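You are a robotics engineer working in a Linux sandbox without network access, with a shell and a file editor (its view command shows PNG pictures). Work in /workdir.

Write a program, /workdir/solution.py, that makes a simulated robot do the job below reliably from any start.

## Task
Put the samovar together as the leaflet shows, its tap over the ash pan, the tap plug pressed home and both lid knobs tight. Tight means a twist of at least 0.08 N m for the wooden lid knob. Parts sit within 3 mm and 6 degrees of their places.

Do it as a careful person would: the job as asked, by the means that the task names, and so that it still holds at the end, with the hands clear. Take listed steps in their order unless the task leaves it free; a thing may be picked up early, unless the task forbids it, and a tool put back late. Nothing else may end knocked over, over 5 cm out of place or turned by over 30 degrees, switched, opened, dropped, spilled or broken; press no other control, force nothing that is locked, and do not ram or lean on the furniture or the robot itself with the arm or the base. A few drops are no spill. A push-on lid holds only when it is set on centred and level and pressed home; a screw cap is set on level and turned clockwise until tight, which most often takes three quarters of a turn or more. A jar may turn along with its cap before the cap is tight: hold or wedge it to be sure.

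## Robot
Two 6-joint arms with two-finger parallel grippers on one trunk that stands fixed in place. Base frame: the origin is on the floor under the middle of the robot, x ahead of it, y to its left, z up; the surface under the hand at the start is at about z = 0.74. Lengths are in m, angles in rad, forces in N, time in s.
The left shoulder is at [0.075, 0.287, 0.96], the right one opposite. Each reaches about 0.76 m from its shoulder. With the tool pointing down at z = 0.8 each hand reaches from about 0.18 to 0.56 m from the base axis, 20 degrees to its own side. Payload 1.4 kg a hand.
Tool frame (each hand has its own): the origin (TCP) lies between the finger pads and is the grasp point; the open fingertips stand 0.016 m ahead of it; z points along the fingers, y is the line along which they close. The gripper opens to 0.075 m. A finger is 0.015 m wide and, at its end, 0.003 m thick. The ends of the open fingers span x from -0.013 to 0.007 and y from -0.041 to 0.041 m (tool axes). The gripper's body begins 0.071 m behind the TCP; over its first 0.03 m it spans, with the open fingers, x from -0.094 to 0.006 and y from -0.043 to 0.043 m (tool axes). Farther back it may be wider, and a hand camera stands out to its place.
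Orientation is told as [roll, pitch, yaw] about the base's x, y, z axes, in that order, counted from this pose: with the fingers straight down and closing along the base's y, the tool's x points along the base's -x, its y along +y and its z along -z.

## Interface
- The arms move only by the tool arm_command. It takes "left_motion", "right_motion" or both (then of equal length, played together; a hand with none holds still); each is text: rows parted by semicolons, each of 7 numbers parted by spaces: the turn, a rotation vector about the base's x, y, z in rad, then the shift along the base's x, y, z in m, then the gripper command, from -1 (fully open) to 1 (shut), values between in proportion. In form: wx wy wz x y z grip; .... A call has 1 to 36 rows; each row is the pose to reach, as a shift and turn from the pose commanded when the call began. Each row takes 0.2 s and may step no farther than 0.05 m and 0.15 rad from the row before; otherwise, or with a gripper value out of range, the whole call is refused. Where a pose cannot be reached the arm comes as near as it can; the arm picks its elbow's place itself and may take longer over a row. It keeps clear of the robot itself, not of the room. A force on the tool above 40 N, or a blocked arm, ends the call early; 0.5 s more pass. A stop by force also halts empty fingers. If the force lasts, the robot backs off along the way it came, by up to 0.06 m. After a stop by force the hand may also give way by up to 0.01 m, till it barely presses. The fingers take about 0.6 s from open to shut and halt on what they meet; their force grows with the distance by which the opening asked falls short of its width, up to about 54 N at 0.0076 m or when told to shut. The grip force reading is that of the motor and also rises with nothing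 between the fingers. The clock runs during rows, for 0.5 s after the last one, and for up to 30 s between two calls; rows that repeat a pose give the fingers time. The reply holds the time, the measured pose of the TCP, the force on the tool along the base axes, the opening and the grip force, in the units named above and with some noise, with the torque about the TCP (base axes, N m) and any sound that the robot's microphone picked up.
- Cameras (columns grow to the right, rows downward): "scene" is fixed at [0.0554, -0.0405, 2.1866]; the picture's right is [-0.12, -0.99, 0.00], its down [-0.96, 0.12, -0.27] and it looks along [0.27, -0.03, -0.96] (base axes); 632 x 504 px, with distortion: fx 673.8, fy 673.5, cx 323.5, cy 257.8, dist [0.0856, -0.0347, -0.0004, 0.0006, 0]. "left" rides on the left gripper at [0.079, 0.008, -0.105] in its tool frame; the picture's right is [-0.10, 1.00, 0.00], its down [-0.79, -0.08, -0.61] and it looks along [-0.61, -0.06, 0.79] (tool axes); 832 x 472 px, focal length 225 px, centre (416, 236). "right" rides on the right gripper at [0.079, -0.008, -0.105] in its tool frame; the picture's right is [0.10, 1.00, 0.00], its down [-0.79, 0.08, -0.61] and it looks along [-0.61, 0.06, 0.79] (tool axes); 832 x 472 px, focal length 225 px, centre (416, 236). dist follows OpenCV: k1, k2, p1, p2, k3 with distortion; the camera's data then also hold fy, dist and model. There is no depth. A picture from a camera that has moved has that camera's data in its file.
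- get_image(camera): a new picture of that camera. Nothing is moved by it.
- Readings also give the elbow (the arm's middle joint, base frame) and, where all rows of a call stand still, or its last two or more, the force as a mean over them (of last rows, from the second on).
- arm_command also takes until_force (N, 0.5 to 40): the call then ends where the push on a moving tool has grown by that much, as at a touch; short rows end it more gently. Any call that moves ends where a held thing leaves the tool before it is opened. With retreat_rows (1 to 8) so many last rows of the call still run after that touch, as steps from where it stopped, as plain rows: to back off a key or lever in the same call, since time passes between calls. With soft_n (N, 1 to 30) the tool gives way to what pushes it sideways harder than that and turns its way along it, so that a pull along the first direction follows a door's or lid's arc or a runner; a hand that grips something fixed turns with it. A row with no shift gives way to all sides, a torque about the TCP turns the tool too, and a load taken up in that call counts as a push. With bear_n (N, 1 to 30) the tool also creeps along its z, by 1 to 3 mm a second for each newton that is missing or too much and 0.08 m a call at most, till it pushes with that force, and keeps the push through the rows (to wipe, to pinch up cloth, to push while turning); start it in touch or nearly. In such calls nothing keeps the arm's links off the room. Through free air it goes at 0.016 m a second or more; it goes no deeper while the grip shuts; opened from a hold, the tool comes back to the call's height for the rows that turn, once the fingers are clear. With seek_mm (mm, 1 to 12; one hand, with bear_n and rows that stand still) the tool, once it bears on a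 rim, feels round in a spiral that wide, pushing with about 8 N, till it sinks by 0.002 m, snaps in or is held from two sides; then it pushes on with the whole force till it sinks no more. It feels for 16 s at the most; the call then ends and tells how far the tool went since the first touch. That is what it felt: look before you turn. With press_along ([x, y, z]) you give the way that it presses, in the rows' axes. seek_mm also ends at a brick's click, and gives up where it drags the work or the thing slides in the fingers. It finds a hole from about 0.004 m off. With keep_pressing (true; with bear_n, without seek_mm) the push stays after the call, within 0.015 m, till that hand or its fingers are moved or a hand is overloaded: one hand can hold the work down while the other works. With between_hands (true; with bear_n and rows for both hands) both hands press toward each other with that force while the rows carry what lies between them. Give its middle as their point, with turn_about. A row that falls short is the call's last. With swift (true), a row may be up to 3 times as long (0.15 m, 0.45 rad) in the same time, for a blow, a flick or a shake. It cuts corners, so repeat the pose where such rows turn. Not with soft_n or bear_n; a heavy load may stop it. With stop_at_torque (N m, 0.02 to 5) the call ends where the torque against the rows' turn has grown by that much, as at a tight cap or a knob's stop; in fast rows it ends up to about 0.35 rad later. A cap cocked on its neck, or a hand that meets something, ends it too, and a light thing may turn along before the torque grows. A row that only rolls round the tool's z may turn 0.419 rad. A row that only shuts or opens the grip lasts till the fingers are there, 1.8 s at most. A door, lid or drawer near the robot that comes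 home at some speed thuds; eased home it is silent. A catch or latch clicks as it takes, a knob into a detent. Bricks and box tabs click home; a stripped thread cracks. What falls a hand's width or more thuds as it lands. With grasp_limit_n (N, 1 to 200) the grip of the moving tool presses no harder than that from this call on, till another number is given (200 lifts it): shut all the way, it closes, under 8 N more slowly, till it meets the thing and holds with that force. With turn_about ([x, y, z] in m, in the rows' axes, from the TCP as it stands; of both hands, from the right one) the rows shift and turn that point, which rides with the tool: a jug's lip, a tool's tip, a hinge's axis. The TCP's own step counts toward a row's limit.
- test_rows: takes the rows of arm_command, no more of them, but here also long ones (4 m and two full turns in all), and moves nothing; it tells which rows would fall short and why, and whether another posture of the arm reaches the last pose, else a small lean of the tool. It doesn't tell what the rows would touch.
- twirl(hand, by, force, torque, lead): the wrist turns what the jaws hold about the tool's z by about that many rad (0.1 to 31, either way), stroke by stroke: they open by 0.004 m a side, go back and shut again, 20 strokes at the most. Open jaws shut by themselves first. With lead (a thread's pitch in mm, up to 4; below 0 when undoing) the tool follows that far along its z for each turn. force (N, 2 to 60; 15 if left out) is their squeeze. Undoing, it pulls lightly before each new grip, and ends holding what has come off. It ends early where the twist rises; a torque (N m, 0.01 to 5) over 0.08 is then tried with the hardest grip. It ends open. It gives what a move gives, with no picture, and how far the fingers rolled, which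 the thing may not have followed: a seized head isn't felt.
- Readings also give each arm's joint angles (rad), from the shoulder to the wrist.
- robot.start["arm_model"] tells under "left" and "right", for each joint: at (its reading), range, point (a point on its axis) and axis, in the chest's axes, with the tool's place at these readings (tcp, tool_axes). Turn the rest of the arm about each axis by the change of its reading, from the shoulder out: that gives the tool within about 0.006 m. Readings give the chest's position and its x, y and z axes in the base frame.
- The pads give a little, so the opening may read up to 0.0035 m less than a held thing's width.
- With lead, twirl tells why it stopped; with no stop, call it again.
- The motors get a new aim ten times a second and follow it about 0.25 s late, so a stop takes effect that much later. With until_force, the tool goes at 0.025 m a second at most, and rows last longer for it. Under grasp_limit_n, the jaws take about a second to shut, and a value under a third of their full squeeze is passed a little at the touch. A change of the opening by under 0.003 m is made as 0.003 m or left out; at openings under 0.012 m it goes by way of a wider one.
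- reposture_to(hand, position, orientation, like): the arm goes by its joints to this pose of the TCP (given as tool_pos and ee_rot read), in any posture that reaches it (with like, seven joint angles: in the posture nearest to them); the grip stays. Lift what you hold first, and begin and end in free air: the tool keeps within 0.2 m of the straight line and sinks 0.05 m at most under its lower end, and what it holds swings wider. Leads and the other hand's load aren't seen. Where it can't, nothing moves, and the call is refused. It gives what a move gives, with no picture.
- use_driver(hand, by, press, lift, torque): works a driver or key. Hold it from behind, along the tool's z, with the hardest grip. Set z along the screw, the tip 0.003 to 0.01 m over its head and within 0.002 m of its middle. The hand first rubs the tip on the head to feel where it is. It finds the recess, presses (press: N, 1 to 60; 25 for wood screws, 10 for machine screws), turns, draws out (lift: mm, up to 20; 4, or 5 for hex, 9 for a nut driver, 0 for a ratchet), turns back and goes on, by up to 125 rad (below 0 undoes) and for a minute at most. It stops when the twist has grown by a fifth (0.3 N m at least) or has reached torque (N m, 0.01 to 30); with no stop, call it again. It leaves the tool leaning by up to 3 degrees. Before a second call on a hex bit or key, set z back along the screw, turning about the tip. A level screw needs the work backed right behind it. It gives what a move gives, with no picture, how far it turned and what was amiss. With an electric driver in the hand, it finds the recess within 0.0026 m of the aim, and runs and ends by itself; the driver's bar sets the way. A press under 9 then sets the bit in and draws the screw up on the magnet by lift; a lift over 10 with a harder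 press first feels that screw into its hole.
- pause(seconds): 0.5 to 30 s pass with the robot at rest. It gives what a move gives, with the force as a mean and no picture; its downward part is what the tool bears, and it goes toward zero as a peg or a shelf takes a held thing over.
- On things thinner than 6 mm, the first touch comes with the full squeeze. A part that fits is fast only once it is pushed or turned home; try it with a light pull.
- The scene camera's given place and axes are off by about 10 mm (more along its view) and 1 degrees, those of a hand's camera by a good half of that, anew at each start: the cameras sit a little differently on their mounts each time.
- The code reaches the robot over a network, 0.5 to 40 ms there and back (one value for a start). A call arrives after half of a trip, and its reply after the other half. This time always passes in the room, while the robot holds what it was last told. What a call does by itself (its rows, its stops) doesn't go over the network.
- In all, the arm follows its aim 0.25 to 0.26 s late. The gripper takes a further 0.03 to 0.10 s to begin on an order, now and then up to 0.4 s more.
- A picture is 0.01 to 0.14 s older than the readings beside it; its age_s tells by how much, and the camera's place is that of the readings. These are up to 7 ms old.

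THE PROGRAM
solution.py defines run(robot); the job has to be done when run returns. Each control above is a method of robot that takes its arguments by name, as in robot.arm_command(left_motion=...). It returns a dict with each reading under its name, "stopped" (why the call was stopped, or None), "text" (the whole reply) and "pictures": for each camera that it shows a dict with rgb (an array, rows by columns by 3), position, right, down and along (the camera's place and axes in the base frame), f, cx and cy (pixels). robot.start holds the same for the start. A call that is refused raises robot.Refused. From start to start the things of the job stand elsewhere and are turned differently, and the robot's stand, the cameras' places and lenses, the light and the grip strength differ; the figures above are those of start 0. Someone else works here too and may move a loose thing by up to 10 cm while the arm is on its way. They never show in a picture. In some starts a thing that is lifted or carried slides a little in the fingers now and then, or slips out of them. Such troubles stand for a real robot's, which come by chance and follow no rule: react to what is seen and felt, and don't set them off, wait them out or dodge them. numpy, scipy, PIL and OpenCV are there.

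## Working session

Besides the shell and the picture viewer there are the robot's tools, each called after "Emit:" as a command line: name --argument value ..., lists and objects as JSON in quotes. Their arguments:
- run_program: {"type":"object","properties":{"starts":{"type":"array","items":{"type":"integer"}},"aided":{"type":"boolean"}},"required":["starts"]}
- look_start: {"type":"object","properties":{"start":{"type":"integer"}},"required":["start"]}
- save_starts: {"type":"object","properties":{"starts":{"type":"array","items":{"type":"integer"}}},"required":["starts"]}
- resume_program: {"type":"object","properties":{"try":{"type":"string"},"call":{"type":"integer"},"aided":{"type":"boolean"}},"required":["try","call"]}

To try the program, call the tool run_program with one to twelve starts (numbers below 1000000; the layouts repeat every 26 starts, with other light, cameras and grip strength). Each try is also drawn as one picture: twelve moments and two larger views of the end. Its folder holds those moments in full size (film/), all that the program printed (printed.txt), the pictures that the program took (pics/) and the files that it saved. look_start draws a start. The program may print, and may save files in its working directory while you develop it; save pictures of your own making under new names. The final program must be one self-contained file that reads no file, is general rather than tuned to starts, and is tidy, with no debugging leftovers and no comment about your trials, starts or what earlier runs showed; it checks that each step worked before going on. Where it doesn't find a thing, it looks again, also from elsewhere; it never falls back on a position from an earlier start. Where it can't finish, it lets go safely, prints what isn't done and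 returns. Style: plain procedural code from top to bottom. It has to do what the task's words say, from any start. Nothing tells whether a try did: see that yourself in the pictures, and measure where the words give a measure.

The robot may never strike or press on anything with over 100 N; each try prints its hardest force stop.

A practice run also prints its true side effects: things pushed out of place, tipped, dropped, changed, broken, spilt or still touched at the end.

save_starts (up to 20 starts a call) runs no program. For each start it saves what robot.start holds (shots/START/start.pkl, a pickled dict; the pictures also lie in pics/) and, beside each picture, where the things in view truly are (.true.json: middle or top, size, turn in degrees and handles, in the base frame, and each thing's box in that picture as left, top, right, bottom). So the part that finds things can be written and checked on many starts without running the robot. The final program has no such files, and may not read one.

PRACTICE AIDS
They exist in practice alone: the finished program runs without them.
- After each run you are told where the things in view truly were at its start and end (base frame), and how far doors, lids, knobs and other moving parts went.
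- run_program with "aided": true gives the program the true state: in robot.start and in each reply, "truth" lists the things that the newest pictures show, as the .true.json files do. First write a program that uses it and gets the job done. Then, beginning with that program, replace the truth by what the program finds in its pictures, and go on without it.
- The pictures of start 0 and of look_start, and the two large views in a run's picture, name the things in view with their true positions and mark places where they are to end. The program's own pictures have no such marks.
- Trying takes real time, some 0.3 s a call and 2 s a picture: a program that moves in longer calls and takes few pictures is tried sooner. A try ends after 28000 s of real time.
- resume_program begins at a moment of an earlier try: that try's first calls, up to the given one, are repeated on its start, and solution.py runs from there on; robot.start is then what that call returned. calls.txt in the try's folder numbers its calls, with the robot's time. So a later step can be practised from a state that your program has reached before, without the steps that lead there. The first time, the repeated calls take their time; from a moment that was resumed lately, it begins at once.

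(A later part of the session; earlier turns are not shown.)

```bash
cd /workdir/dev/src; cat e_find.py g_survey.py z_run.py
```

```text
# ---------------------------------------------------------------- finding the parts

GRID = np.mgrid[0.14:0.88:0.003, -0.68:0.72:0.003].transpose(1, 2, 0)


def standing(across, turn):
    """The doubt about a part that stands flat on something."""
    return [across, across, 0.0002, 0.002, 0.002, turn]


def disc_sum(image, radius):
    reach = int(radius / 3)
    return cv2.filter2D(image, -1, np.float32(np.hypot(*np.mgrid[-reach:reach + 1, -reach:reach + 1]) <= radius / 3))


def tone_map(views, tone, height):
    """How much each place of the grid, at this height over the table, shows a tone, and how well it is seen."""
    total, weight = np.zeros((2, *GRID.shape[:2]), np.float32)
    for view in views:
        p = apply(inv(camera_frame(view.arm)[0]), np.insert(GRID, 2, TABLE + height / 1000, 2))
        uv = project(p)
        sharpness = in_sight(view, uv) / np.maximum(np.einsum("...i,...i", p, p), 0.08) ** 2
        total += sharpness * likeness(view, uv, TONE[tone])
        weight += sharpness
    return total / (weight + 0.5), weight / (weight + 0.5)


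def find_edge(views):
    """How far ahead of the robot the table begins."""
    green, seen = tone_map(views, "table", 0)
    rows = (green - 0.4 * seen - 0.01)[GRID[:, 0, 0] < 0.34][:, np.abs(GRID[0, :, 1]) < 0.4]
    return GRID[np.cumsum(rows.sum(1)).argmin() + 1, 0, 0]


def blobs(views, tone, radius, height):
    """Places on the table with a patch of this tone and size, the likeliest first."""
    patch = tone_map(views, tone, height)[0]
    inner, outer = (disc_sum(patch, r) for r in (radius, 1.35 * radius + 6))
    score = (inner - 0.8 * (outer - inner)) / (np.pi * radius ** 2 / 9)
    peaks = (score == cv2.dilate(score, np.ones((11, 11)))) & (score > 0.12)
    return GRID[peaks][np.argsort(-score[peaks])]


def gap_to(name, points):
    """How far points are from the bulk of a part."""
    p = apply(inv(where(name)), points)[..., None, :]
    bulk = SHAPES[name].bulk
    aside = norm(np.maximum(np.abs(p[..., :2] - bulk[:, 2:4]) - bulk[:, 4:], 0), axis=-1) - bulk[:, 0]
    above = np.maximum(p[..., 2] - bulk[:, 1], -p[..., 2])
    return (np.hypot(np.maximum(aside, 0), np.maximum(above, 0)) + np.minimum(np.maximum(aside, above), 0)).min(-1)


def slot_turn(fits):
    """The quarter turn of the firebox that brings its slot, darker than the wall beside it, to the front."""
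    turns, evidence = np.radians([0, 90, -90, 180]), np.array([0.01, 0, 0, 0])
    x, z = np.mgrid[-.052:.052:53j, .025:.035:6j].reshape(2, -1)
    for (view, T), (i, turn) in product(fits, enumerate(turns)):
        points = apply(T @ spin(turn), np.c_[x, np.full(len(x), -0.06), z])
        facing = unit(points.mean(0)) @ (T @ spin(turn))[:3, 1]
        shown = in_sight(view, project(points)) & (cast(neighbours(view, "firebox", T), points)[0] > 1)
        if facing > 0.15 and shown.mean() > 0.75:
            light = np.log((sample(view.fine, project(points)) * view.gain).mean(1) + 10)
            darker = np.percentile(light[shown & (np.abs(x) > 0.037)], 25) - np.percentile(light[shown & (np.abs(x) < 0.031)], 15)
            evidence[i] += min(facing, 0.6) * (np.clip(darker, 0, 0.6) - 0.2)
    note("turn", "slot", evidence * 10)  # DEV
    return turns[evidence.argmax()]


def best_turn(name, fits, turns=None):
    """The turn about its own axis with which a part, and any knobs on it, go best with these pictures and poses."""
    if name == "firebox":
        return slot_turn(fits)
    period = SHAPES[name].period
    if turns is None:
        turns = np.arange(0, period, period / 72)
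    marks = {name: np.eye(4), **{knob: S.offset[knob] for knob in KNOBS if S.parent.get(knob) == name}}
    evidence = np.zeros(len(turns))
    for (view, T), (mark, offset) in product(fits, marks.items()):
        others = neighbours(view, mark, T @ offset)
        for i, U in enumerate(T @ spin(turns) @ offset):
            edges, step, weight = outline(view, SHAPES[mark], U, others)
            uv, normal, _ = edge_pixels(edges, U)
            evidence[i] += (edge_offsets(view, uv, normal, step, 1.0)[1] - np.where(step.any(1), 0.25, 0.1)) @ weight
    note("turn", name, np.degrees(turns[evidence.argmax()]), evidence.max() - evidence[np.abs(turns).argmin()], np.sort(evidence[(evidence >= np.roll(evidence, 1)) & (evidence >= np.roll(evidence, -1))] - evidence.max())[::-1][1:4])  # DEV
    return wrap(turns[(evidence - np.abs(wrap(turns, period))).argmax()], period)


def examine(views, name, T, spread):
    """Fits a part near T in the pictures that show that place best. Gives a score, the pose and the fits."""
    cameras = [camera_frame(view.arm)[0] for view in views]
    worth = np.array([colour_match(view, name, inv(C) @ T)[1] ** 2 / max(norm((C - T)[:3, 3]), 0.25)
                      for view, C in zip(views, cameras)])
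    scores, fits = [], []
    for i in np.argsort(-worth)[:5]:
        if worth[i] > max(0.8, 0.5 * worth.max()):
            declare(name, "table", T, spread)
            fitted = fit_part(views[i], name, *expect(views[i], name)[:2])
            del S.parent[name]
            if fitted:
                scores.append(fitted.score * colour_match(views[i], name, fitted.T)[0])
                fits.append((views[i], fitted.T))
                if scores[-1] == max(scores):
                    found = cameras[i] @ fitted.T
                    T = shift(*found[:2, 3], T[2, 3]) @ spin(yaw_of(found @ inv(T))) @ pose(T[:3, :3])
    return np.mean(scores or 0), T, fits


def find(views, name, least=0.25):
    """Searches pictures for a part that stands on the table, and declares it if it is there."""
    form = SHAPES[name]
    known = dict(S.parent), dict(S.offset)
    S.parent = {other: parent for other, parent in S.parent.items() if not rides_on(other, name)}
    places = [xy for xy in blobs(views, *form.blob)
              if all(gap_to(other, np.array([[*xy, TABLE + 0.003]]))[0] > 0.005 for other in S.parent)]
    found = []
    for xy in places[:3]:
        cornered = name in ("firebox", "pan")
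        score, T, fits = examine(views, name, shift(*xy, TABLE), standing(0.004 + form.radius / 12, 0.001))
        if cornered and fits:
            turns = np.arange(0, np.pi / 2 if name == "firebox" else 2 * np.pi, np.pi / 12)
            tries = [examine([fits[0][0]], name, U, standing(0.008, 0.1))
                     for U in shift(*xy, TABLE) @ spin(turns) @ shift(y=-form.bulk[0, 3])]
            tries.sort(key=lambda t: -t[0])
            score, T, fits = max((examine(views, name, t[1], standing(0.004, 0.05)) for t in tries[:3]), key=lambda t: t[0])
        if form.period and name != "pan" and score > least / 2:
            score, T, fits = examine(views, name, T @ spin(best_turn(name, fits)), standing(0.004, 0.05))
        note("find", name, xy, T[:2, 3], score, len(fits))  # DEV
        found.append((score, T, fits))
    score, T, fits = max(found, key=lambda f: f[0], default=(0, None, None))
    S.parent, S.offset = known
    if score > least:
        S.missed[name] = 0
        declare(name, "table", T, standing(0.004, 0.05 if form.period else 0.001))
        if name == "block" and S.parent.get("plug", "block") == "block":
            turn = best_turn("plug", [(view, U @ shift(z=0.004)) for view, U in fits])
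            declare("plug", "block", shift(z=0.004) @ spin(turn), [.0004, .0004, .0003, .015, .015, .2])
            S.missed["plug"] = 0
    return score > least


# ---------------------------------------------------------------- looking round

SURVEY = [(-.7, .27, 1.0, .7, 0), (-.6, .42, 1.0, .3, .3), (-.15, .47, 1.0, -.3, .55), (.2, .42, 1.0, -.1, .4),
          (.3, .33, 1.0, -1.3, .2), (.2, .25, 1.04, -.2, .3)]
LANDMARKS = ["lid", "grate", "block", "teapot", "firebox", "cap"]


def picture(hand):
    return make_view(hand, S.robot.get_image(camera=hand)["pictures"][hand]["rgb"])


def sweep(hand):
    """Pictures of the table from all over one arm's side."""
    park(OTHER[hand])
    S.drive[hand].opening = OPEN
    views = []
    for stop in SURVEY:
        travel(hand, inverse(hand, tool_pose(hand, *stop)))
        views.append(picture(hand))
        track(views[-1], S.parent)
        for name in LANDMARKS:
            if name not in S.parent and find(views[-1:], name, 0.45):
                doubt(name, standing(0.03, 0))
                track(views[-1], [name])
    return views


def survey():
    """Calibrates both arms on the plainest parts, then finds all parts."""
    first = min(SIDE, key=lambda hand: abs(where(hand)[1, 3]))
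    views = sweep(first) + sweep(OTHER[first])
    S.edge = find_edge(views)
    S.parent.clear()
    for name in SHAPES:
        if name != "plug":
            find(views, name)
    S.views = views  # DEV
    for name in SHAPES:
        if name not in S.parent:
            find_again(name)


def vantage(hand, target, size, distance, elevation, avoid, lowest=0.79, busy=()):
    """A free posture from which a hand's camera sees a ball of this size, or None.

    It looks across the lines of sight from the eyes in avoid, and leaves the other arm room for the postures in busy.
    """
    stops = np.random.default_rng(1).uniform([-1.4, .19, lowest, -2, 0], [0.9, .58, max(target[2] + 0.22, 1.15), 2, 1.2], (40000, 5))
    q = inverse(hand, tool_pose(hand, *stops.T))
    q = q[(leeway(q) > 0.1) & (q[:, 2] > -0.9)]
    cameras = tool_at(S.arm[hand], q) @ S.mount[hand]
    corners = project(apply(inv(cameras), target + max(size, 0.03) * np.array(list(product((-1, 1), repeat=3)))))
    framed = np.flatnonzero((sample(clear_of_hands(hand, S.arm[hand].opening), corners) == 255).all(1))
    sight = cameras[:, :3, 3] - target
    cost = np.abs(norm(sight, axis=1) - distance) / 0.07 + ((np.arcsin(unit(sight)[:, 2]) - elevation) / 0.25) ** 2
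    for eye in avoid:
        cost += 3 * (unit(sight) @ unit(eye - target)) ** 2 + 3 * (norm(cameras[:, :3, 3] - eye, axis=1) < 0.08)
    other = S.arm[OTHER[hand]]
    balls, radii = arm_balls(other.hand, other.q, other.opening)
    for some in framed[np.argsort(cost[framed])][:min(len(framed) // 20, 100) * 20].reshape(-1, 20):
        fronts = target + size * unit(unit(sight[some] * [1, 1, 0]) + unit(sight[some]))
        lines = np.linspace(fronts, cameras[some, :3, 3], 20, axis=1)[:, 1:]
        gaps = [(norm(lines[:, :, None] - balls, axis=3) - radii).min((1, 2)) + 0.015, shelf_gap(lines, 0) + 0.02,
                clearance(hand, q[some], OPEN), *[arm_gap(hand, *arm_balls(hand, q[some], OPEN), posture) for posture in busy]]
        for i, front, gap in zip(some, fronts, np.min(gaps, 0)):
            bodies = ((SHAPES[name], inv(cameras[i]) @ where(name)) for name in S.parent)
            if gap > 0.025 and cast(bodies, apply(inv(cameras[i]), front[None]))[0][0] > 1:
                note("vantage", hand, norm(sight[i]), np.degrees(np.arcsin(unit(sight)[i, 2])), cost[i])  # DEV
                return q[i]
    return None


def take_post(hand, goal):
    """Brings a camera to a vantage, or as near to it as the arm gets. Without one, the arm parks."""
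    try:
        travel(hand, parked(hand) if goal is None else goal)
    except Trouble as trouble:
        print(f"Looking from where the camera is, since {trouble}.")


def look(*hands):
    """Takes a picture with each hand. Tells of each standing part in sight if one of them shows it in its place."""
    seen = {}
    for hand in hands:
        S.view[hand] = picture(hand)
        for name, there in track(S.view[hand], [name for name in S.parent if S.parent[name] not in SIDE]).items():
            seen[name] = there or seen.get(name, False)
    return seen


def rise(hand):
    """Lifts a hand straight up, over the height of all loose parts, as far as it is free to go."""
    q = joints_for(hand, shift(z=np.linspace(0, max(0.96 - where(hand)[2, 3], 0), 12)) @ where(hand))
    gaps = clearance(hand, q, S.arm[hand].opening)
    free = np.cumprod((leeway(q) > 0.02) & (gaps > min(gaps[0], 0.012) - 0.002)).sum()
    if free > 1 and norm(q[free - 1] - q[0]) > 0.03:
        follow(hand, glide(q[:free], 0.08))


def find_again(name):
    """Searches for a part round its last place, from several sides, and then on the whole table."""
    target = np.r_[where(name)[:2, 3], TABLE] if name in S.parent else None
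    sought = "block" if name == "plug" and S.parent.get(name, "block") == "block" else name
    views, eyes = [], []
    for hand in SIDE:
        rise(hand)
    for k in range(0 if target is None else 3):
        hand = "left" if target[1] > (0.25 if k % 2 else -0.25) else "right"
        park(OTHER[hand])
        goal = vantage(hand, target, 0.08, 0.33, 0.9, eyes, 0.96)
        if goal is not None:
            take_post(hand, goal)
            if look(hand).get(name) and not SHAPES[name].period:
                return
            views.append(S.view[hand])
            eyes.append(camera_frame(S.arm[hand])[0][:3, 3])
            if len(views) > 1 and find(views, sought, 0.38):
                return
    if not find(views + sweep("left") + sweep("right"), sought, 0.3):
        raise Trouble(f"the {name} was not found")


def begin(robot):
    S.robot = robot
    S.x, S.P = np.zeros(6 * len(KEYS)), np.zeros((6 * len(KEYS), 6 * len(KEYS)))
    S.parent, S.offset, S.mount, S.gain, S.drive, S.arm, S.view = {}, {}, {}, {}, {}, {}, {}
    S.fast, S.turned = set(), dict.fromkeys(KNOBS, 0)
    S.done, S.seat_costs, S.focus, S.missed = [], {}, None, dict.fromkeys(SHAPES, 0)
    for hand in SIDE:
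        for kind, spread in ARM_DOUBT.items():
            doubt((hand, kind), spread)
        S.drive[hand] = SimpleNamespace(opening=OPEN, carry=0.0, mass=0.0, friction=np.zeros(6), lag_doubt=0.003 ** 2 * np.eye(13))
        reset_aim(hand, read_pose(robot.start, hand), 0.001)
        S.arm[hand] = read_arm(robot.start, hand)
    for hand in SIDE:
        make_view(hand, robot.start["pictures"][hand]["rgb"])


def free_hand(hand):
    """After trouble: puts down what a hand carries, and lets go of what stands by itself."""
    name, drive = held_by(hand), S.drive[hand]
    if name in KNOBS and "lid" in S.done and norm(off_seat(name)[:3, 3]) < 0.005:
        set_in_seat(name)
    elif name and S.arm[hand].opening < 0.6 * drive.way.width:
        near = name != "firebox" and norm(off_seat(name)[:2, 3]) < 0.01
        (set_in_seat if near else set_on_table)(name)
        S.missed[name] = 2
    elif name:
        if name != "firebox" and norm(off_seat(name)[:3, 3]) < STEPS[name].depth + 0.02:
            follow(hand, line_to_seat(hand, name, way_out(name, STEPS[name].depth + 0.025)), carry=1, free=False)
        park(OTHER[hand])
        spots, costs = free_spots(name)
        spots, costs = (spots[:, None] @ spin(alike(name))).reshape(-1, 4, 4), np.repeat(costs, len(alike(name)))
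        q = joints_for(hand, spots @ inv(S.offset[name]))
        best = np.argsort(costs + awkwardness(q) + 0.5 * norm(q - S.arm[hand].q, axis=1) + (spots[:, 0, 3] < 0.3))[:60]
        put_down(hand, name, spots[best[np.argmax(clearance(hand, q[best], OPEN, ["table"]) > 0.004)]])
    if drive.opening == 0:
        open_and_leave(hand, 0.008)


def restore_firebox():
    """Finds the firebox if it has been pushed off, and brings it back to the site."""
    if S.missed["firebox"] > 1:
        yaw = yaw_of(where("firebox"))
        find_again("firebox")
        turn = yaw - yaw_of(where("firebox"))
        S.offset["firebox"] = S.offset["firebox"] @ spin(turn - wrap(turn, np.pi / 2))
    for _ in range(2):
        if norm(off_seat("firebox")[:3, 3]) > 0.02 or abs(yaw_of(off_seat("firebox"))) > 0.2:
            move_once("firebox")


def persist(name, aside=False):
    """Sees one step through, or gets a part out of the way, with new tries after trouble."""
    S.focus, S.failed = name, []
    checkpoint(name)  # DEV
    for S.attempt in range(9):
        try:
            if S.parent.get(name) in SIDE and name == "plug" and S.arm[S.parent[name]].opening > 0.002:
                assemble(S.parent[name], name, nearest_seat(name))  # it cannot stand on the table
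            for hand in SIDE:
                free_hand(hand)
            for other in SHAPES:
                if S.missed[other] > 1 and not is_on(other) and other not in S.done:
                    find_again(other)
            if name in ("pan", "grate", "boiler") and "firebox" in S.done and not is_on(name):
                restore_firebox()
            if is_on(name) and name not in S.fast:
                see_in_place(name)
                refit(name)
            if not is_on(name) and not move_once(name, aside) and not aside:
                continue
            if not aside:
                verify(name)
            return
        except Trouble as trouble:
            print(f"Trying again, since {trouble}.")
            note("TROUBLE", trouble)  # DEV
            DEV.troubles = getattr(DEV, "troubles", 0) + 1; assert DEV.troubles < 7  # DEV
    raise Trouble(f"the {name} could not be put in its place")


def run(robot):
    begin(robot)
    try:
        survey()
        compare()  # DEV
        for name in choose_site():
            persist(name, aside=True)
        for name in list(STEPS)[len(S.done):]:
            persist(name)
            S.done.append(name)
    except Trouble as trouble:
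        print(f"Stopping, since {trouble}. Not done:", ", ".join(name for name in STEPS if name not in S.done))
    for step, hand in product((free_hand, park), SIDE):
        try:
            step(hand)
        except Trouble as trouble:
            print(f"The {hand} hand is not clear, since {trouble}.")
```

```bash
cd /workdir/dev/src; cat h_plan.py
```

```text
# ---------------------------------------------------------------- choosing grasps and places

def grasps(width, low, top, slants, headings=range(0, 360, 15), y=0, around=0):
    """Ways to hold a part (mm, degrees): across this width, with the fingertips past the height top down to low."""
    ways = []
    for heading, slant in np.radians(list(product(headings, slants))):
        point = np.array([0, y, low + 6 * (np.cos(slant) + abs(np.sin(slant)))]) / 1000
        T = spin(np.radians(around)) @ shift(*point) @ spin(heading) @ spin(-slant, (0, 1, 0)) @ DOWN @ inv(PADS)
        ways.append(SimpleNamespace(T=T, point=point, width=width / 1000, low=low / 1000, top=top / 1000,
                                    slant=slant, heading=heading, flat=len(headings) == 2))
    return ways


def part(parent, seat, depth, mass, ways, mouth=(0, 0, 0)):
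    """A step: what a part goes on, where (mm), how deep it goes in, its mass, its grasps and its point that enters first."""
    return SimpleNamespace(parent=parent, seat=shift(*np.array(seat) / 1000), depth=depth / 1000, mass=mass,
                           ways=ways, mouth=shift(*np.array(mouth) / 1000))


SLANTS = (-38, -20, 0, 12, 24, 34, 43, 48)
STEPS = {
    "firebox": part("table", (0, 0, 0), 0, 1.1, grasps(68.4, 45.5, 56, (0, 12, 24, 34, 43, 50, 56))),
    "pan": part("firebox", (0, -22.8, 14.3), 98, 0.08,
                grasps(17, 6, 24, (25, 34, 43), (90, 270), -55) + grasps(61.4, 4, 24, (0, 15, 30, 42), (90, 270), 2), (0, 60, 10)),
    "grate": part("firebox", (0, 0, 44), 12, 0.06, grasps(11.6, 8, 21, SLANTS)),
    "boiler": part("firebox", (0, 0, 44), 12, 0.68,
                   grasps(44, 146, 172, (0, 12, 24, 34, 44, 54, 62, 70)) + grasps(44, 156, 172, (0, 15, 30))),
    "plug": part("boiler", (0, -93.8, 48), 19.4, 0.02, grasps(5.5, 34, 50, (0, 10, 20, 30, 40, 48), (0, 180))),
    "lid": part("boiler", (0, 0, 129), 35, 0.15, grasps(55, 11.5, 22, (0, 12, 24, 34, 42, 48)), (0, 0, 8)),
    "knob 1": part("lid", (-56, 0, 10), 6.2, 0.01, grasps(23.8, 9, 22, SLANTS)),
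    "knob 2": part("lid", (56, 0, 10), 6.2, 0.01, grasps(23.8, 9, 22, SLANTS)),
    "crown": part("boiler", (0, 0, 151), 21, 0.05, grasps(60, 22, 38, SLANTS)),
    "teapot": part("crown", (0, 0, 28), 10, 0.15, grasps(53.6, 67, 77, (10, 20, 28, 35, 42, 50))),
    "strainer": part("teapot", (0, 0, 47), 30, 0.02, grasps(55.2, 27, 33, (-38, -20, 10, 20, 28, 35, 42, 48))),
    "cap": part("teapot", (0, 0, 73), 7, 0.03, grasps(13.3, 17, 29, (-38, -20, 10, 20, 28, 35, 42, 48)))}
RIM_GRASPS = [way for around in (0, -12, 12, -24, 24) for way in grasps(3.5, 118, 135, (0, 12, 24, 34), (0, 180), 66.2, around)]
KNOBS = ("knob 1", "knob 2")
TURNABLE = ("boiler", "lid", "teapot")
FREE_TURN = 23.2  # so far a knob turns well before it meets the lid
RISE = 0.035


def seat_of(name):
    if name == "firebox":
        return S.site
    parent = STEPS[name].parent
    return (where(parent) if parent in S.done else seat_of(parent)) @ STEPS[name].seat


def is_on(name):
    return name in STEPS and S.parent.get(name) == STEPS[name].parent != "table"


def way_out(name, distance):
    """The shift, in a part's own axes, that draws it out of its seat."""
    return shift(y=-distance) if name == "pan" else shift(z=distance)


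def awkwardness(q):
    cost = (0.8 * q[..., 4] ** 2 + 0.08 * q[..., 5] ** 2 + 2 * np.exp(-leeway(q) / 0.1)
            + 6 * np.minimum(q[..., 2] + 0.5, 0) ** 2)
    return np.where((leeway(q) > 0.06) & (q[..., 2] > -1.08), cost, np.inf)


def reach_costs(hand, name, T, away=shift(z=RISE)):
    """The cost of each grasp of a part that is at T and goes on by away. A heavy part must not bend the arm too far."""
    ways = STEPS[name].ways
    tools = np.array([T, T @ away])[..., None, :, :] @ np.array([way.T for way in ways])
    slants, lows = np.array([(way.slant, way.low - ways[0].low) for way in ways]).T
    reach = norm(tools[0, ..., :2, 3] - [0.06, 0.3 * SIDE[hand]], axis=-1)
    bend = STEPS[name].mass * (0.33 * reach ** 2 + 0.08 * np.sin(slants) ** 2)
    return awkwardness(joints_for(hand, tools)).max(0) + np.maximum(0.7 * slants, -3 * slants) + 30 * lows + 50 * np.maximum(bend - 0.125, 0)


def over_knob(hand, places, turns, lift=0.0):
    """Postures with the hand upright over a knob, turned clockwise by so much."""
    return joints_for(hand, pose(np.eye(3), places) @ shift(z=0.018 + lift) @ spin(-turns) @ DOWN @ inv(PADS))


def fitting_cost(hand, name, T):
    """The cost of a seat at T: the arm should swing the pan straight in, and the wrist a knob through its middle."""
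    if name == "pan":
        outward = (T @ shift(y=-0.04))[:2, 3] - [0.06, 0.3 * SIDE[hand]]
        return 3 / max(abs(unit(outward) @ T[:2, 0]), 0.05) - 3
    if name in KNOBS:
        q = over_knob(hand, T[:3, 3], np.arange(0, 2 * np.pi, 0.1), 0.021)
        return 3 * np.abs(q[leeway(q) > 0.07, 5]).min(initial=9)
    return 0


def grasp_costs(hand, name, T, seated=False):
    """The same, with a dear price on grasps that come close to other things."""
    step = STEPS[name]
    away = way_out(name, step.depth + 0.015) if seated else shift(z=RISE)
    costs = reach_costs(hand, name, T, away)
    if seated:
        costs[[way.slant < 0 for way in step.ways]] = np.inf
    if seated and name in ("plug", *KNOBS):
        costs += [5 * way.slant if way.slant < (0.4 if name == "plug" else 0.1) else np.inf for way in step.ways]
    if seated and name == "pan":
        costs[[way.heading > np.pi for way in step.ways]] = np.inf
    before = S.parent[name], S.offset[name]
    S.parent[name], S.offset[name] = "table", T
    for width in {way.width for way in step.ways}:
        some = [i for i, way in enumerate(step.ways) if way.width == width and costs[i] < np.inf]
        for U in (T, T @ away) if some else ():
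            q = joints_for(hand, U @ np.array([step.ways[i].T for i in some]))
            gap = clearance(hand, q, min(width + (0.002 if seated else 0.022), OPEN), [name, "table", "block", *[step.parent] * seated], parked(OTHER[hand]))
            costs[some] += np.where(gap > 0.0045, np.exp(-gap / 0.006), np.inf)
            costs[some] += 20 * np.maximum(0.04 - shelf_gap(*arm_balls(hand, q, width, (15, -60))), 0)
    S.parent[name], S.offset[name] = before
    return costs + (fitting_cost(hand, name, T) if seated else 0)


def alike(name):
    """The turns that leave a part looking the same."""
    return np.arange(0, 2 * np.pi - 0.01, SHAPES[name].period or np.pi / 12)


def turned_costs(name, costs):
    """The costs of each grasp when the part is turned by each of these turns."""
    count = len(alike(name))
    return np.array([np.roll(costs, -k * costs.shape[-1] // count, -1) for k in range(count)])


def best_grasp(name, here, there):
    """Cost, hand, grasp and added turn of the best way to take a part from one place to another."""
    total = np.array([here[hand] + turned_costs(name, there[hand]) for hand in SIDE])
    hand, turn, way = np.unravel_index(total.argmin(), total.shape)
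    return total.min(), list(SIDE)[hand], STEPS[name].ways[way], spin(alike(name)[turn])


def both_costs(name, T, seated=False):
    return {hand: grasp_costs(hand, name, T, seated) for hand in SIDE}


def site_gap(site, points, with_pan):
    """How far points are from the room that the samovar takes, and the run of its pan."""
    p = apply(inv(site), points)[..., :2]
    run = norm(np.maximum(np.abs(p - [0, -0.11]) - [0.04, 0.11], 0), axis=-1)
    return np.minimum(norm(p, axis=-1) - 0.095, run if with_pan else np.inf).min(-1)


def free_spots(name):
    """Poses on the table where a part can be put down, and a cost for being hemmed in there."""
    x, y = np.mgrid[0.27:0.52:0.04, -0.42:0.5:0.04].reshape(2, -1, 1)
    spots = (shift(x, y, TABLE) @ spin(np.arange(0, SHAPES[name].period or 0.1, np.pi / 6))).reshape(-1, 4, 4)
    points = apply(spots, SHAPES[name].points * [1, 1, 0] + [0, 0, 0.002])
    gap = room_around(points, np.zeros(1), [other for other in S.parent if not rides_on(other, name)])
    gap = np.min([gap, points[..., 0].min(-1) - S.edge, 0.62 - points[..., 0].max(-1)], 0)  # the leaflet stands behind
    if name != "firebox":
        gap = np.minimum(gap, site_gap(S.site, points, "pan" not in S.done) - 0.02)
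    return spots[gap > 0.018], np.exp(-gap[gap > 0.018] / 0.02)


def plan(name, aside):
    """Hand, grasp and place for a part's next move, and whether that is its seat or a spot on the way."""
    here = both_costs(name, upright(where(name)))
    for hand, failed in S.failed:
        here[hand] += [3 * np.exp(-norm(way.T - failed.T) ** 2 / 0.1) for way in STEPS[name].ways]
    there = S.seat_costs[name] if aside else both_costs(name, seat_of(name), name != "firebox")
    cost, hand, way, turn = best_grasp(name, here, there)
    least, best = np.inf if aside else cost - 2, (hand, way, seat_of(name) @ turn, True)
    if least > 2 and name != "plug":
        spots, costs = free_spots(name)
        reach = {hand: turned_costs(name, reach_costs(hand, name, spots)).min(0) for hand in SIDE}
        bounds = costs + sum(np.min([(reach[hand] + end[hand]).min(1) for hand in SIDE], 0) for end in (here, there))
        for i in np.argsort(bounds)[:40]:
            if bounds[i] + 0.8 < least:
                between = both_costs(name, spots[i])
                cost, hand, way, turn = best_grasp(name, here, between)
                cost += costs[i] + best_grasp(name, between, there)[0]
                if cost < least:
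                    least, best = cost, (hand, way, spots[i] @ turn, False)
    note("plan", name, least, best[0], np.degrees(best[1].slant), best[3], best[2][:2, 3] * 100, np.degrees(joints_for(best[0], where(name) @ best[1].T)).round(), np.degrees(joints_for(best[0], best[2] @ best[1].T)).round())  # DEV
    if least == np.inf:
        raise Trouble(f"no hand can bring the {name} to its place")
    return best


def loose_parts():
    return [name for name in STEPS if S.parent.get(name) == "table" and name != "firebox"]


def on_site(site):
    return [name for name in [*loose_parts(), "block"]
            if name in S.parent and site_gap(site, apply(where(name), SHAPES[name].points), True) < 0.012]


def carry_cost(here, there):
    """A rough cost of a step from each hand's costs at both ends, with a price on passing the part over."""
    return min(99, *[here[a].min() + there[b].min() + 1.5 * (a != b) for a, b in product(SIDE, SIDE)])


def rehearse(site, here):
    """Goes through the job in thought. Gives its cost at this site and the parts that would be in the way."""
    cost, blocking = 0, on_site(site)
    before = dict(S.parent), dict(S.offset)
    S.site = site
    for name in STEPS:
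        near = name not in ["firebox", *blocking] and norm((where(name) - site)[:2, 3]) < 0.26
        taking = both_costs(name, upright(where(name))) if near else here[name]
        blocking += [name] * int(near and min(costs.min() for costs in taking.values()) > 1.8)
        S.parent[name], S.offset[name] = "table", seat_of(name)
        S.seat_costs[name] = both_costs(name, where(name), name != "firebox")
        cost += carry_cost(here[name], S.seat_costs[name])
        if name == "plug":
            cost += min(best_grasp(name, taking, S.seat_costs[name])[0], 50)
    S.parent, S.offset = before
    return cost + sum(50 if name in ("block", "plug") else 1 for name in blocking), blocking


def choose_site():
    """Picks the place, within easy reach of both hands, where the samovar is to stand. Gives what is in the way."""
    sites = [shift(max(S.edge + 0.073, 0.28) + x, y, TABLE) @ spin(np.radians(turn))
             for x, y, turn in product((0, .013, .025, .045, .07), np.arange(-.14, .17, .02), (150, 165, 180, 195))]
    sites = [site for site in sites
             if (site @ shift(y=-0.19))[0, 3] > 0.275 and apply(site, SHAPES["firebox"].edges[:, :3])[:, 0].min() > S.edge + 0.011]
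    here = {name: {hand: reach_costs(hand, name, upright(where(name))) for hand in SIDE} for name in STEPS}
    guesses = []
    for S.site in sites:
        guesses.append(sum(50 if name == "block" else 1 for name in on_site(S.site)))
        for name in STEPS:
            there = {hand: reach_costs(hand, name, seat_of(name)) + fitting_cost(hand, name, seat_of(name)) for hand in SIDE}
            guesses[-1] += carry_cost(here[name], there)
    costs = np.full(len(sites), np.inf)
    for rank, i in enumerate(np.argsort(guesses)[:120]):
        if guesses[i] + min(0.3 * rank, 8) < costs.min():
            costs[i] = rehearse(sites[i], here)[0]
    cost, blocking = rehearse(sites[costs.argmin()], here)
    note("site", S.site[:2, 3] * 100, np.degrees(yaw_of(S.site)), cost, blocking)  # DEV
    return blocking
```

```bash
cd /workdir/dev/src; sed -n 1,260p i_handle.py
```

```text
# ---------------------------------------------------------------- picking up and putting down

def line_to(hand, T, pace=0.04):
    """Rows that take the tool straight to a pose nearby."""
    now = where(hand)
    shares = np.linspace(0, 1, 6)[1:, None]
    poses = pose(rot(shares * rvec(T @ inv(now))) @ now[:3, :3], now[:3, 3] + shares * (T - now)[:3, 3])
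    return glide([S.arm[hand].q, *np.clip(joints_for(hand, poses), LOWEST + 0.02, HIGHEST - 0.02)], pace)


def centre_in_jaws(hand, name, way):
    """Tells the filter that the shut jaws have centred and squared a part."""
    T = inv(where(hand)) @ where(name)
    across, heading = T[1, :3], np.cross(way.T[:3, 1], [0, 0, 1])
    H = np.array([[*across, *np.cross(way.point, across)], [0, 0, 0, *np.cross([0, 0, 1], across)], [0, 0, 0, *np.cross(heading, across)]])
    miss = -np.array([apply(T, way.point[None])[0, 1], across[2], across @ heading])
    constrain(name, hand, H, miss, [0.0004, 0.012, 0.012 if way.flat else 1])


def loosen(name, slip, pitch):
    """A held part may have slid along the pads and turned between them."""
    lever = adjoint(inv(S.offset[name]) @ PADS)
    S.P[SLOT[name], SLOT[name]] += lever @ np.diag([slip, slip / 5, slip, pitch / 5, pitch, pitch / 5]) ** 2 @ lever.T


def follow_slide(views, name):
    """Goes with a part that has plainly slid or turned between the fingers. Lesser slides are left to a watching camera."""
    drive = S.drive[S.parent[name]]

    def rate(offset):
        S.offset[name] = offset
        fits = [fit_part(view, name, *expect(view, name)[:2]) for view in views]
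        return sum(f.score * (1 - 0.005 * f.surprise ** 2) for f in fits if f)

    for _ in range(3):
        before, held_fast = (S.x.copy(), S.P.copy(), dict(S.offset)), rate(S.offset[name])
        loosen(name, 0.0008 if held_fast > 0.3 * len(views) else 0.004, 0.025)
        doubt(name, [0, 0, 0.003, 0, 0, 0])
        pitches = np.radians(np.arange(-20, 21, 4))
        candidates = PADS @ spin(pitches, (0, 1, 0)) @ inv(PADS) @ S.offset[name]
        S.offset[name] = candidates[np.argmax([rate(candidate) for candidate in candidates] - 0.3 * np.abs(pitches))]
        for view in views:
            track(view, [name])
        T = inv(before[2][name]) @ S.offset[name]; note("slide", name, held_fast, rate(S.offset[name]), drive.margin, T[:3, 3] * 1000, np.degrees(rvec(T)))  # DEV
        if rate(S.offset[name]) < max(held_fast + drive.margin, 0.33 * len(views)):
            S.x, S.P, S.offset = before
            break
        drive.margin = 0.04
    for view in views[:-1]:
        loosen(name, 0.0002, 0.005 if drive.margin > 0.1 else 0.012)
        track(view, [name])


def check_hold(hand, *cameras):
    """Takes pictures and makes sure of the part in a hand."""
    name, way = held_by(hand), S.drive[hand].way
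    if S.arm[hand].opening < 0.6 * way.width:
        raise Trouble(f"the {name} slipped out")
    seen = look(*cameras, hand)
    follow_slide([S.view[camera] for camera in (*cameras, hand)], name)
    note("hold", name, S.arm[hand].opening * 1000, (way.T @ S.offset[name])[:3, 3] * 1000, np.degrees(rvec(way.T @ S.offset[name])), "tilt", np.degrees(tilt_of(where(name))), "z", (where(name)[2, 3] - TABLE) * 1000, "mass", S.drive[hand].mass)  # DEV
    return seen


def finger_room(name):
    """How much wider than a part the fingers open; the boiler leaves little room by the plug and the knobs."""
    return 0.008 if name in ("plug", *KNOBS) and is_on(name) else 0.022


def shut(hand, name):
    set_grip(hand, 0)
    note("grip", name, S.arm[hand].opening * 1000, S.drive[hand].way.width * 1000, DEV.last[hand + "_grasp_force"])  # DEV
    if not -0.0045 < S.arm[hand].opening - S.drive[hand].way.width < 0.003 or S.arm[hand].opening < 0.0005:
        raise Trouble(f"the fingers missed the {name}")


def take_hold(hand, name, way):
    """Brings the fingers round a part and shuts them."""
    drive, form = S.drive[hand], SHAPES[name]
    over = way.top - way.low
    planned = upright(where(name))
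    drive.opening, drive.way, drive.margin = min(way.width + finger_room(name), OPEN), way, 0.125
    travel(hand, joints_for(hand, shift(z=max(over + 0.02, RISE)) @ planned @ way.T))
    if S.parent[name] == "table":
        doubt(name, [0.002, 0.002, 0, 0, 0, 0.04 if form.period else 0])
    else:
        unsettle(S.parent[name], 0.001, 0.06 if name in KNOBS else 0.01)
    if not look(hand).get(name) or norm((where(name) - planned)[:3, 3]) > 0.015:
        S.missed[name] = 2
        raise Trouble(f"the {name} is not where it was")
    for height, slack in (over + 0.006, min(0.003, (drive.opening - way.width) / 5)), (0, 0.0015):
        follow(hand, line_to(hand, shift(z=height) @ upright(where(name)) @ way.T), free=height > 0)
        look(hand)
        for _ in range(3):
            if not steer(hand, where(hand) @ PADS, shift(z=height) @ upright(where(name)) @ way.T @ PADS,
                         [slack, slack, 0.003 if height else 0.0015, 0.02, 0.02, 0.05], free=height > 0):
                break
    shut(hand, name)


def pick(hand, name, way):
    drive = S.drive[hand]
    park(OTHER[hand])
    take_hold(hand, name, way)
    doubt(name, [0.001, 0.001, 0.0003, 0.012, 0.012, 0.03 if SHAPES[name].period else 0])
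    centre_in_jaws(hand, name, way)
    look(hand)
    if S.missed[name] or norm((where(name) @ way.T @ PADS - where(hand) @ PADS)[:2, 3]) > 0.005:
        raise Trouble(f"the {name} moved as the fingers shut")
    hand_over(name, hand)
    drive.mass, drive.lag_doubt[12], drive.lag_doubt[:, 12] = STEPS[name].mass, 0, 0
    drive.lag_doubt[12, 12] = (0.12 * STEPS[name].mass) ** 2
    follow(hand, line_to(hand, shift(z=RISE) @ where(hand), 0.025), carry=1)
    check_hold(hand)


def bear(hand, force):
    """Stops carrying, and presses down with this force where the hand is."""
    return follow(hand, [S.arm[hand].q] * 3, carry=0, push=(0, 0, -force), free=False)


def open_and_leave(hand, room):
    way = S.drive[hand].way
    bear(hand, 0)
    set_grip(hand, max(way.width, S.arm[hand].opening) + room)
    follow(hand, line_to(hand, shift(z=way.top - way.low + 0.018) @ where(hand)))


def set_on_table(name):
    T = where(name)
    declare(name, "table", shift(*T[:2, 3], TABLE) @ spin(yaw_of(T)), standing(0.003, 0.05 if SHAPES[name].period else 0.001))


def put_down(hand, name, spot):
    travel(hand, joints_for(hand, shift(z=RISE) @ spot @ inv(S.offset[name])))
    check_hold(hand)
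    follow(hand, line_to(hand, shift(z=0.008) @ spot @ inv(S.offset[name])))
    steer(hand, where(name), shift(z=0.008) @ spot, [0.005, 0.005, 0.004, 0.03, 0.03, 0.06])
    path = line_to(hand, shift(z=TABLE - 0.003 - where(name)[2, 3]) @ where(hand), 0.012)
    follow(hand, path, carry=np.linspace(1, 0.7, len(path)), free=False)
    note("down", name, (where(name)[2, 3] - TABLE) * 1000, np.degrees(tilt_of(where(name))))  # DEV
    bear(hand, 1)
    set_on_table(name)
    open_and_leave(hand, 0.02)
    if not look(hand).get(name):
        S.missed[name] = 2
        raise Trouble(f"the {name} is not where it was put")


# ---------------------------------------------------------------- fitting the parts together

def nearest_seat(name):
    """A part's seat, turned as near to the part as its symmetry allows."""
    seat = seat_of(name)
    turn = yaw_of(inv(seat) @ where(name))
    return seat @ spin(turn - wrap(turn, SHAPES[name].period or 1e-6))


def off_seat(name):
    return inv(nearest_seat(name)) @ where(name)


def line_to_seat(hand, name, offset, pace=0.02):
    return line_to(hand, nearest_seat(name) @ offset @ inv(S.offset[name]), pace)


def set_in_seat(name):
    step, play = STEPS[name], 0.0001 if name in KNOBS else 0.001
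    turn = wrap(yaw_of(inv(where(step.parent)) @ where(name)), SHAPES[name].period or 1e-6)
    declare(name, step.parent, step.seat @ spin(turn), [play, play, .002, .015, .015, .03 if SHAPES[name].period else .001])


def settle(name):
    """Tells the filter that a part sits level at the height of its seat."""
    T = off_seat(name)
    constrain(name, S.parent[name], np.eye(6)[2:5], -np.r_[T[2, 3], rvec(T)[:2]], [0.0001, 0.002, 0.002])


def unsettle(name, shifted=0.0005, turned=0.01):
    """A part and those under it may have moved a little in their seats."""
    if name != "table":
        doubt(name, [shifted, shifted, 0.0001, 0.001, 0.001, turned if SHAPES[name].period else 0])
        unsettle(S.parent[name], shifted / 2, turned / 2)


def enter(hand, name, watchers, aside=np.eye(4)):
    """Lines a part up just before its seat and takes it in by one joint alone, which keeps its way true."""
    step, joint = STEPS[name], int(name != "pan")
    for _ in range(6):
        entry = nearest_seat(name) @ way_out(name, step.depth) @ aside
        out = entry[:3, :3] @ way_out(name, 1)[:3, 3]
        q = joints_for(hand, entry @ inv(S.offset[name]))
        sweep = jacobian(hand, q, (entry @ step.mouth)[:3, 3])[:3, joint]
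        inward = -np.eye(6)[joint] / (out @ sweep)
        wanted = tool_at(S.arm[hand], q - 0.005 * inward) @ S.offset[name]
        if not steer(hand, where(name) @ step.mouth, wanted @ step.mouth, [0.0009] * 3 + [0.025, 0.025, 0.03], 0.0025 * inward):
            break
        check_hold(hand, *watchers)
    versus(name, step.parent)  # DEV
    gap = out @ ((where(name) - entry) @ step.mouth)[:3, 3]
    follow(hand, glide([S.arm[hand].q, S.arm[hand].q + (gap + (0.005 if joint else 0.007)) * inward], 0.012), free=False)
    note("entered", off_seat(name)[:3, 3] * 1000)  # DEV


def check_firebox(seen):
    if seen.get("firebox") is False and "boiler" not in S.done:
        S.missed["firebox"] = 2
        raise Trouble("the firebox has been moved")


def lifts_lid(hand, watchers, hung):
    """Tells whether the lid still has the pose hung against the hand, rather than sitting on the boiler."""
    lead, offset = 0, S.offset["lid"]
    for view in map(picture, (*watchers, hand)):
        for sign, S.offset["lid"] in (1, inv(where("boiler")) @ where(hand) @ hung), (-1, offset):
            fitted = fit_part(view, "lid", *expect(view, "lid")[:2])
            lead += sign * fitted.score * (1 - 0.005 * fitted.surprise ** 2) if fitted else 0
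            note("pull", view.arm.hand, sign, fitted and (round(fitted.score, 2), round(fitted.surprise, 1)), (S.offset["lid"] - offset)[:3, 3] * 1000)  # DEV
    return lead > 0


def lower_in(hand, name, watchers):
    step = STEPS[name]
    for _ in range(4):
        enter(hand, name, watchers)
        x, y = (inv(nearest_seat(name)) @ where("lid"))[:2, 3] / 2 if name == "crown" else (0, 0)  # it rests on the lid
        follow(hand, line_to_seat(hand, name, shift(x, y, -0.002), 0.015), free=False)
        bear(hand, 3)
        unsettle(step.parent)
        look(*watchers, hand)
        versus(name, step.parent)  # DEV
        if off_seat(name)[2, 3] < max(0.5 * step.depth, 0.0042):
            return
        down, hung = where(hand), inv(where(hand)) @ where(step.parent)
        follow(hand, line_to_seat(hand, name, shift(z=step.depth + (0.015 if name in KNOBS else 0.008))), carry=1, free=False)
        if name in KNOBS and lifts_lid(hand, watchers, hung):  # so the thread has caught
            follow(hand, line_to(hand, shift(z=-0.003) @ down, 0.012), free=False)
            bear(hand, 3)
            unsettle("lid", 0.001, 0.03)
            return
        S.drive[hand].margin = 0.06
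        check_firebox(check_hold(hand, *watchers))
    raise Trouble(f"the {name} does not go in")


def slide_in(hand, name, watchers):
    def push_to(y, z, force):
        follow(hand, line_to_seat(hand, name, shift(0, y, z)), free=False, push=force * seat_of(name)[:3, 1])
        unsettle("firebox", 0.002, 0.025)
        check_firebox(look(*watchers, hand))
        versus(name, "firebox")  # DEV
        return off_seat(name)[1, 3] > y - 0.01

    for x, z in np.array([(0, 2.5), (0, 4.2), (0, 0.8), (1.8, 2.5), (-1.8, 2.5)]) / 1000:
        enter(hand, name, watchers, shift(x, 0, z))
        if push_to(-0.082, 0.002, 0.7) and push_to(-0.06, 0.002, 0.7) and push_to(-0.004, 0.001, 0) and push_to(0.003, 0, 1.5):
            if off_seat(name)[1, 3] > -0.004:
                return
        follow(hand, line_to_seat(hand, name, shift(y=-0.108, z=0.002)), free=False)
        S.drive[hand].margin = 0.06
```

```bash
cd /workdir/dev/src; sed -n 261,480p i_handle.py
```

```text
        check_firebox(check_hold(hand, *watchers))
    raise Trouble("the pan does not go in")


def press_plug(hand):
    """Presses the plug home while the other hand holds the boiler down by its far rim."""
    helper = OTHER[hand]
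    q = joints_for(helper, where("boiler") @ np.array([way.T for way in RIM_GRASPS]))
    costs = (awkwardness(q) + [0.5 * way.slant + 15 * abs((way.T @ PADS)[0, 3]) for way in RIM_GRASPS]
             + 100 * np.maximum(0.05 - arm_gap(helper, *arm_balls(helper, q, 0.025), S.arm[hand].q), 0))
    note("rim", costs.min(), costs.argmin(), arm_gap(helper, *arm_balls(helper, q, 0.025), S.arm[hand].q)[costs.argmin()] * 1000)  # DEV
    take_hold(helper, "boiler", RIM_GRASPS[costs.argmin()])
    heard = ""
    for who, force in (helper, 8), (hand, 15), (helper, 19), (hand, 26), (hand, 35), (hand, 15), (helper, 8), (hand, 3):
        if force < 30 or "snap" not in heard:
            heard += bear(who, force)["text"]
            note("press", who, force, off_seat("plug")[:3, 3] * 1000, DEV.last[who + "_force"], "snap" in heard)  # DEV
    open_and_leave(helper, 0.02)


def stroke_range(hand, name, start):
    """The clockwise turns between which the hand can swing round a knob."""
    turns = start + np.arange(-42, 43) * 0.1
    low, high = (over_knob(hand, where(name)[:3, 3], turns, lift) for lift in (0, 0.021))
    free = ((leeway(low) > 0.09) & (leeway(high) > 0.04) & (high[:, 2] > -1.15) & (np.abs(low[42, 5] + turns - start) < np.pi)
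            & (shelf_gap(*arm_balls(hand, low, 0.035)) > 0.03))
    free = np.r_[np.cumprod(free[41::-1])[::-1], 1, np.cumprod(free[43:])] > 0
    ends = turns[free & (clearance(hand, low, 0.035, [name, "lid"]) > 0.004)]
    return ends.min(initial=start), ends.max(initial=start)


def screw(hand, name):
    """Turns a knob down its stud, stroke by stroke, till it is so tight that it drags the lid round against the arm."""
    park(OTHER[hand])
    lid, stud = shift(*where("lid")[:3, 3]) @ spin(yaw_of(nearest_seat("lid"))), STEPS[name].seat[:3, 3]
    turn, drag = -yaw_of(where(hand) @ DOWN), -yaw_of(off_seat("lid"))
    first, last = stroke_range(hand, name, turn)
    note("range", np.degrees([first, turn, last]))  # DEV
    while S.turned[name] < 2 * FREE_TURN and last - first > 0.25:
        if turn > last - 0.1:
            set_grip(hand, 0.031)
            path = over_knob(hand, where(name)[:3, 3], np.r_[turn, np.linspace(turn, first, 16)], np.r_[0.01, [0.021] * 16])
            follow(hand, [*glide([S.arm[hand].q, *path[:2]], 0.04), *glide(path[1:], 0.125)])
            unsettle("lid", 0.001, 0.05)
            look(hand)
            turn, drag = first, -yaw_of(inv(lid) @ where("lid"))
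            set_grip(hand, 0.035)
            follow(hand, glide([S.arm[hand].q, *over_knob(hand, where(name)[:3, 3], turn, np.array([0.015, 0]))], 0.03))
            note("regrip", (where(hand) @ PADS - where(name))[:3, 3] * 1000); versus("lid", "boiler")  # DEV
            shut(hand, name)
        near_end = S.turned[name] > FREE_TURN - 0.1
        swing = min(last - turn, 0.16 if near_end else FREE_TURN - S.turned[name])
        shares = np.linspace(0, 1, int(swing / 0.2) + 2)[1:]
        path = over_knob(hand, apply(lid @ spin(drag * (shares - 1)), stud[None])[:, 0], turn + swing * shares)
        S.turned[name] += swing
        follow(hand, glide([S.arm[hand].q, *path], 0.11), push=(0, 0, -3.5 if near_end else -1.5), free=False)
        turn, before = turn + swing, drag
        drag = -np.arctan((inv(lid) @ where(hand) @ PADS)[1, 3] / stud[0])
        S.offset["lid"] = S.offset["lid"] @ spin(before - drag)
        note("stroke", np.degrees(S.turned[name]), np.degrees(drag), (path[-1, 5] - S.arm[hand].q[5]) * 1000, DEV.last[hand + "_wrist_torque"][2]); tell(name, "lid", "boiler", camera=hand)  # DEV
        if drag > max(0.17, before + 0.03) or path[-1, 5] - S.arm[hand].q[5] > 0.03:
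            unsettle("lid", 0.0015, 0.07)
            return
    raise Trouble(f"the {name} does not get tight")


def post_watcher(hand, name):
    """Brings the free hand's camera to where it sees a part go in. Gives the hands that watch."""
    step = STEPS[name]
    mouth = shift(0, -0.06, 0.02) if name == "pan" else shift(z=step.depth) @ step.mouth
    size = {"pan": 0.035, "boiler": 0.045}.get(name, np.clip(S.drive[hand].way.width / 2, 0.016, 0.03))
    busy = joints_for(hand, shift(z=[0, 0.04]) @ nearest_seat(name) @ inv(S.offset[name]))
    goal = vantage(OTHER[hand], (seat_of(name) @ mouth)[:3, 3], size, 0.19, 0.35,
                   [camera_frame(S.arm[hand])[0][:3, 3]], busy=busy)
    take_post(OTHER[hand], goal)
    return [] if goal is None else [OTHER[hand]]


def make_fast(hand, name):
    """Presses or screws a part that is in its seat, where that is called for, and lets go of it."""
    if name == "pan" and off_seat(name)[1, 3] < -0.002:
        follow(hand, line_to(hand, seat_of(name) @ shift(y=0.003) @ S.drive[hand].way.T), free=False, push=1.5 * seat_of(name)[:3, 1])
        doubt(name, [0, 0.005, 0, 0, 0, 0])
    if name == "plug":
        press_plug(hand)
    if name in KNOBS:
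        screw(hand, name)
    S.fast.add(name)
    open_and_leave(hand, min(finger_room(name), 0.016))


def assemble(hand, name, seat):
    step, lift = STEPS[name], name == "pan"
    travel(hand, joints_for(hand, seat @ way_out(name, step.depth + 0.02) @ shift(z=0.01 * lift) @ inv(S.offset[name])))
    check_hold(hand)
    watchers = post_watcher(hand, name)
    check_hold(hand, *watchers)
    follow(hand, line_to_seat(hand, name, way_out(name, step.depth + 0.007) @ shift(z=0.002 * lift), 0.025))
    check_firebox(check_hold(hand, *watchers))
    (slide_in if name == "pan" else lower_in)(hand, name, watchers)
    set_in_seat(name)
    make_fast(hand, name)


def look_over(name, sideways=False):
    """Looks at the samovar, at the height of a part, from its front and its back, or else from its sides.

    Tells which parts are seen in place.
    """
    target = np.r_[where("firebox")[:2, 3], apply(where(name), SHAPES[name].middle)[0, 2]]
    for hand in sorted(SIDE, key=lambda hand: norm(where(hand)[:3, 3] - target)):
        goal = vantage(hand, target, 0.075, 0.24, 0.55, [target + S.site[:3, int(sideways)]])
        take_post(hand, goal)
    unsettle(name, 0.001)
    seen = look(*SIDE)
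    for other in ["firebox"] if name == "firebox" else filter(is_on, TURNABLE):
        turn = best_turn(other, [(view, expect(view, other)[0]) for view in S.view.values()],
                         np.radians(np.arange(-45, 46)))
        S.offset[other] = S.offset[other] @ spin(turn)
        doubt(other, standing(0, 0.015))
    for view in S.view.values():
        seen.update({other: True for other, there in track(view, ["firebox", *filter(is_on, STEPS)]).items() if there})
    note("unseen", [other for other in STEPS if is_on(other) and not seen.get(other)])  # DEV
    for other in filter(is_on, STEPS): versus(other, STEPS[other].parent)  # DEV
    return seen


def way_in_seat(name):
    """The hand and the grasp for a part that is on the samovar."""
    costs = [both_costs(name, T, True) for T in (upright(where(name)), nearest_seat(name))]
    total = np.array([costs[0][hand] + costs[1][hand] for hand in SIDE])
    if total.min() == np.inf:
        raise Trouble(f"no hand can get at the {name}")
    return list(SIDE)[total.min(1).argmin()], STEPS[name].ways[total.min(0).argmin()]


def refit(name):
    """Takes a part that is on the samovar, but not as it should be, and fits it anew."""
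    hand, way = way_in_seat(name)
    if name in ("pan", "plug", *KNOBS):
        park(OTHER[hand])
        take_hold(hand, name, way)
        make_fast(hand, name)
    else:
        pick(hand, name, way)
        assemble(hand, name, nearest_seat(name))


def true_up(name):
    """Turns a part back in its seat where it has been dragged round."""
    for attempt in range(4):
        if abs(yaw_of(off_seat(name))) < min(0.04 + 0.01 * (attempt + S.attempt), 0.085):
            return
        note("askew", name, np.degrees(yaw_of(off_seat(name))))  # DEV
        hand, way = way_in_seat(name)
        park(OTHER[hand])
        take_hold(hand, name, way)
        hand_over(name, hand)
        try:
            for _ in range(3):
                turn = -yaw_of(off_seat(name))
                if abs(turn) > 0.015:
                    follow(hand, line_to_seat(hand, name, spin(0.012 * np.sign(turn)), 0.03), carry=0, free=False)
        finally:
            set_in_seat(name)
            settle(name)
        open_and_leave(hand, 0.014)
        look_over(name)
    raise Trouble(f"the {name} stays askew")


def sits(name):
    T = off_seat(name)
    if name == "firebox":
        return norm(T[:3, 3]) < 0.012 + 0.005 * S.attempt and abs(yaw_of(T)) < 0.12
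    return norm(T[:2, 3]) < 0.004 and T[2, 3] < 0.003 and tilt_of(T) < 0.07


def see_in_place(name):
    if not any(look_over(name, sideways).get(name) for sideways in (False, True)):
        set_on_table(name)
        S.missed[name] = 2
        raise Trouble(f"the {name} is not seen in its place")


def verify(name):
    """Makes sure that a part is in its place, and that none under it has been turned."""
    note("placed", name)  # DEV
    if name in ("firebox", *KNOBS, "teapot", "cap") or not (look(*SIDE).get(name) and sits(name)):
        see_in_place(name)
    versus(name, STEPS[name].parent)  # DEV
    if not sits(name):
        S.fast.discard(name)
        raise Trouble(f"the {name} does not sit right")
    settle(name)
    if name == "firebox":
        S.site = upright(where(name))
    for other in filter(is_on, reversed(TURNABLE)):
        if other == name or not is_on("crown") or abs(yaw_of(off_seat(other))) > 0.1:
            true_up(other)


def move_once(name, aside=False):
    """Takes a part to its place, or to a spot from which it gets there. True in the first case."""
    for _ in range(12):
        hand, way, place, final = plan(name, aside)
        S.failed.append((hand, way))
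        if not meets_body(hand, [where(name) @ way.T, place @ way.T]):
            break
    pick(hand, name, way)
    if final and name != "firebox":
        assemble(hand, name, place)
    else:
        put_down(hand, name, place)
    S.failed = []
    return final
```

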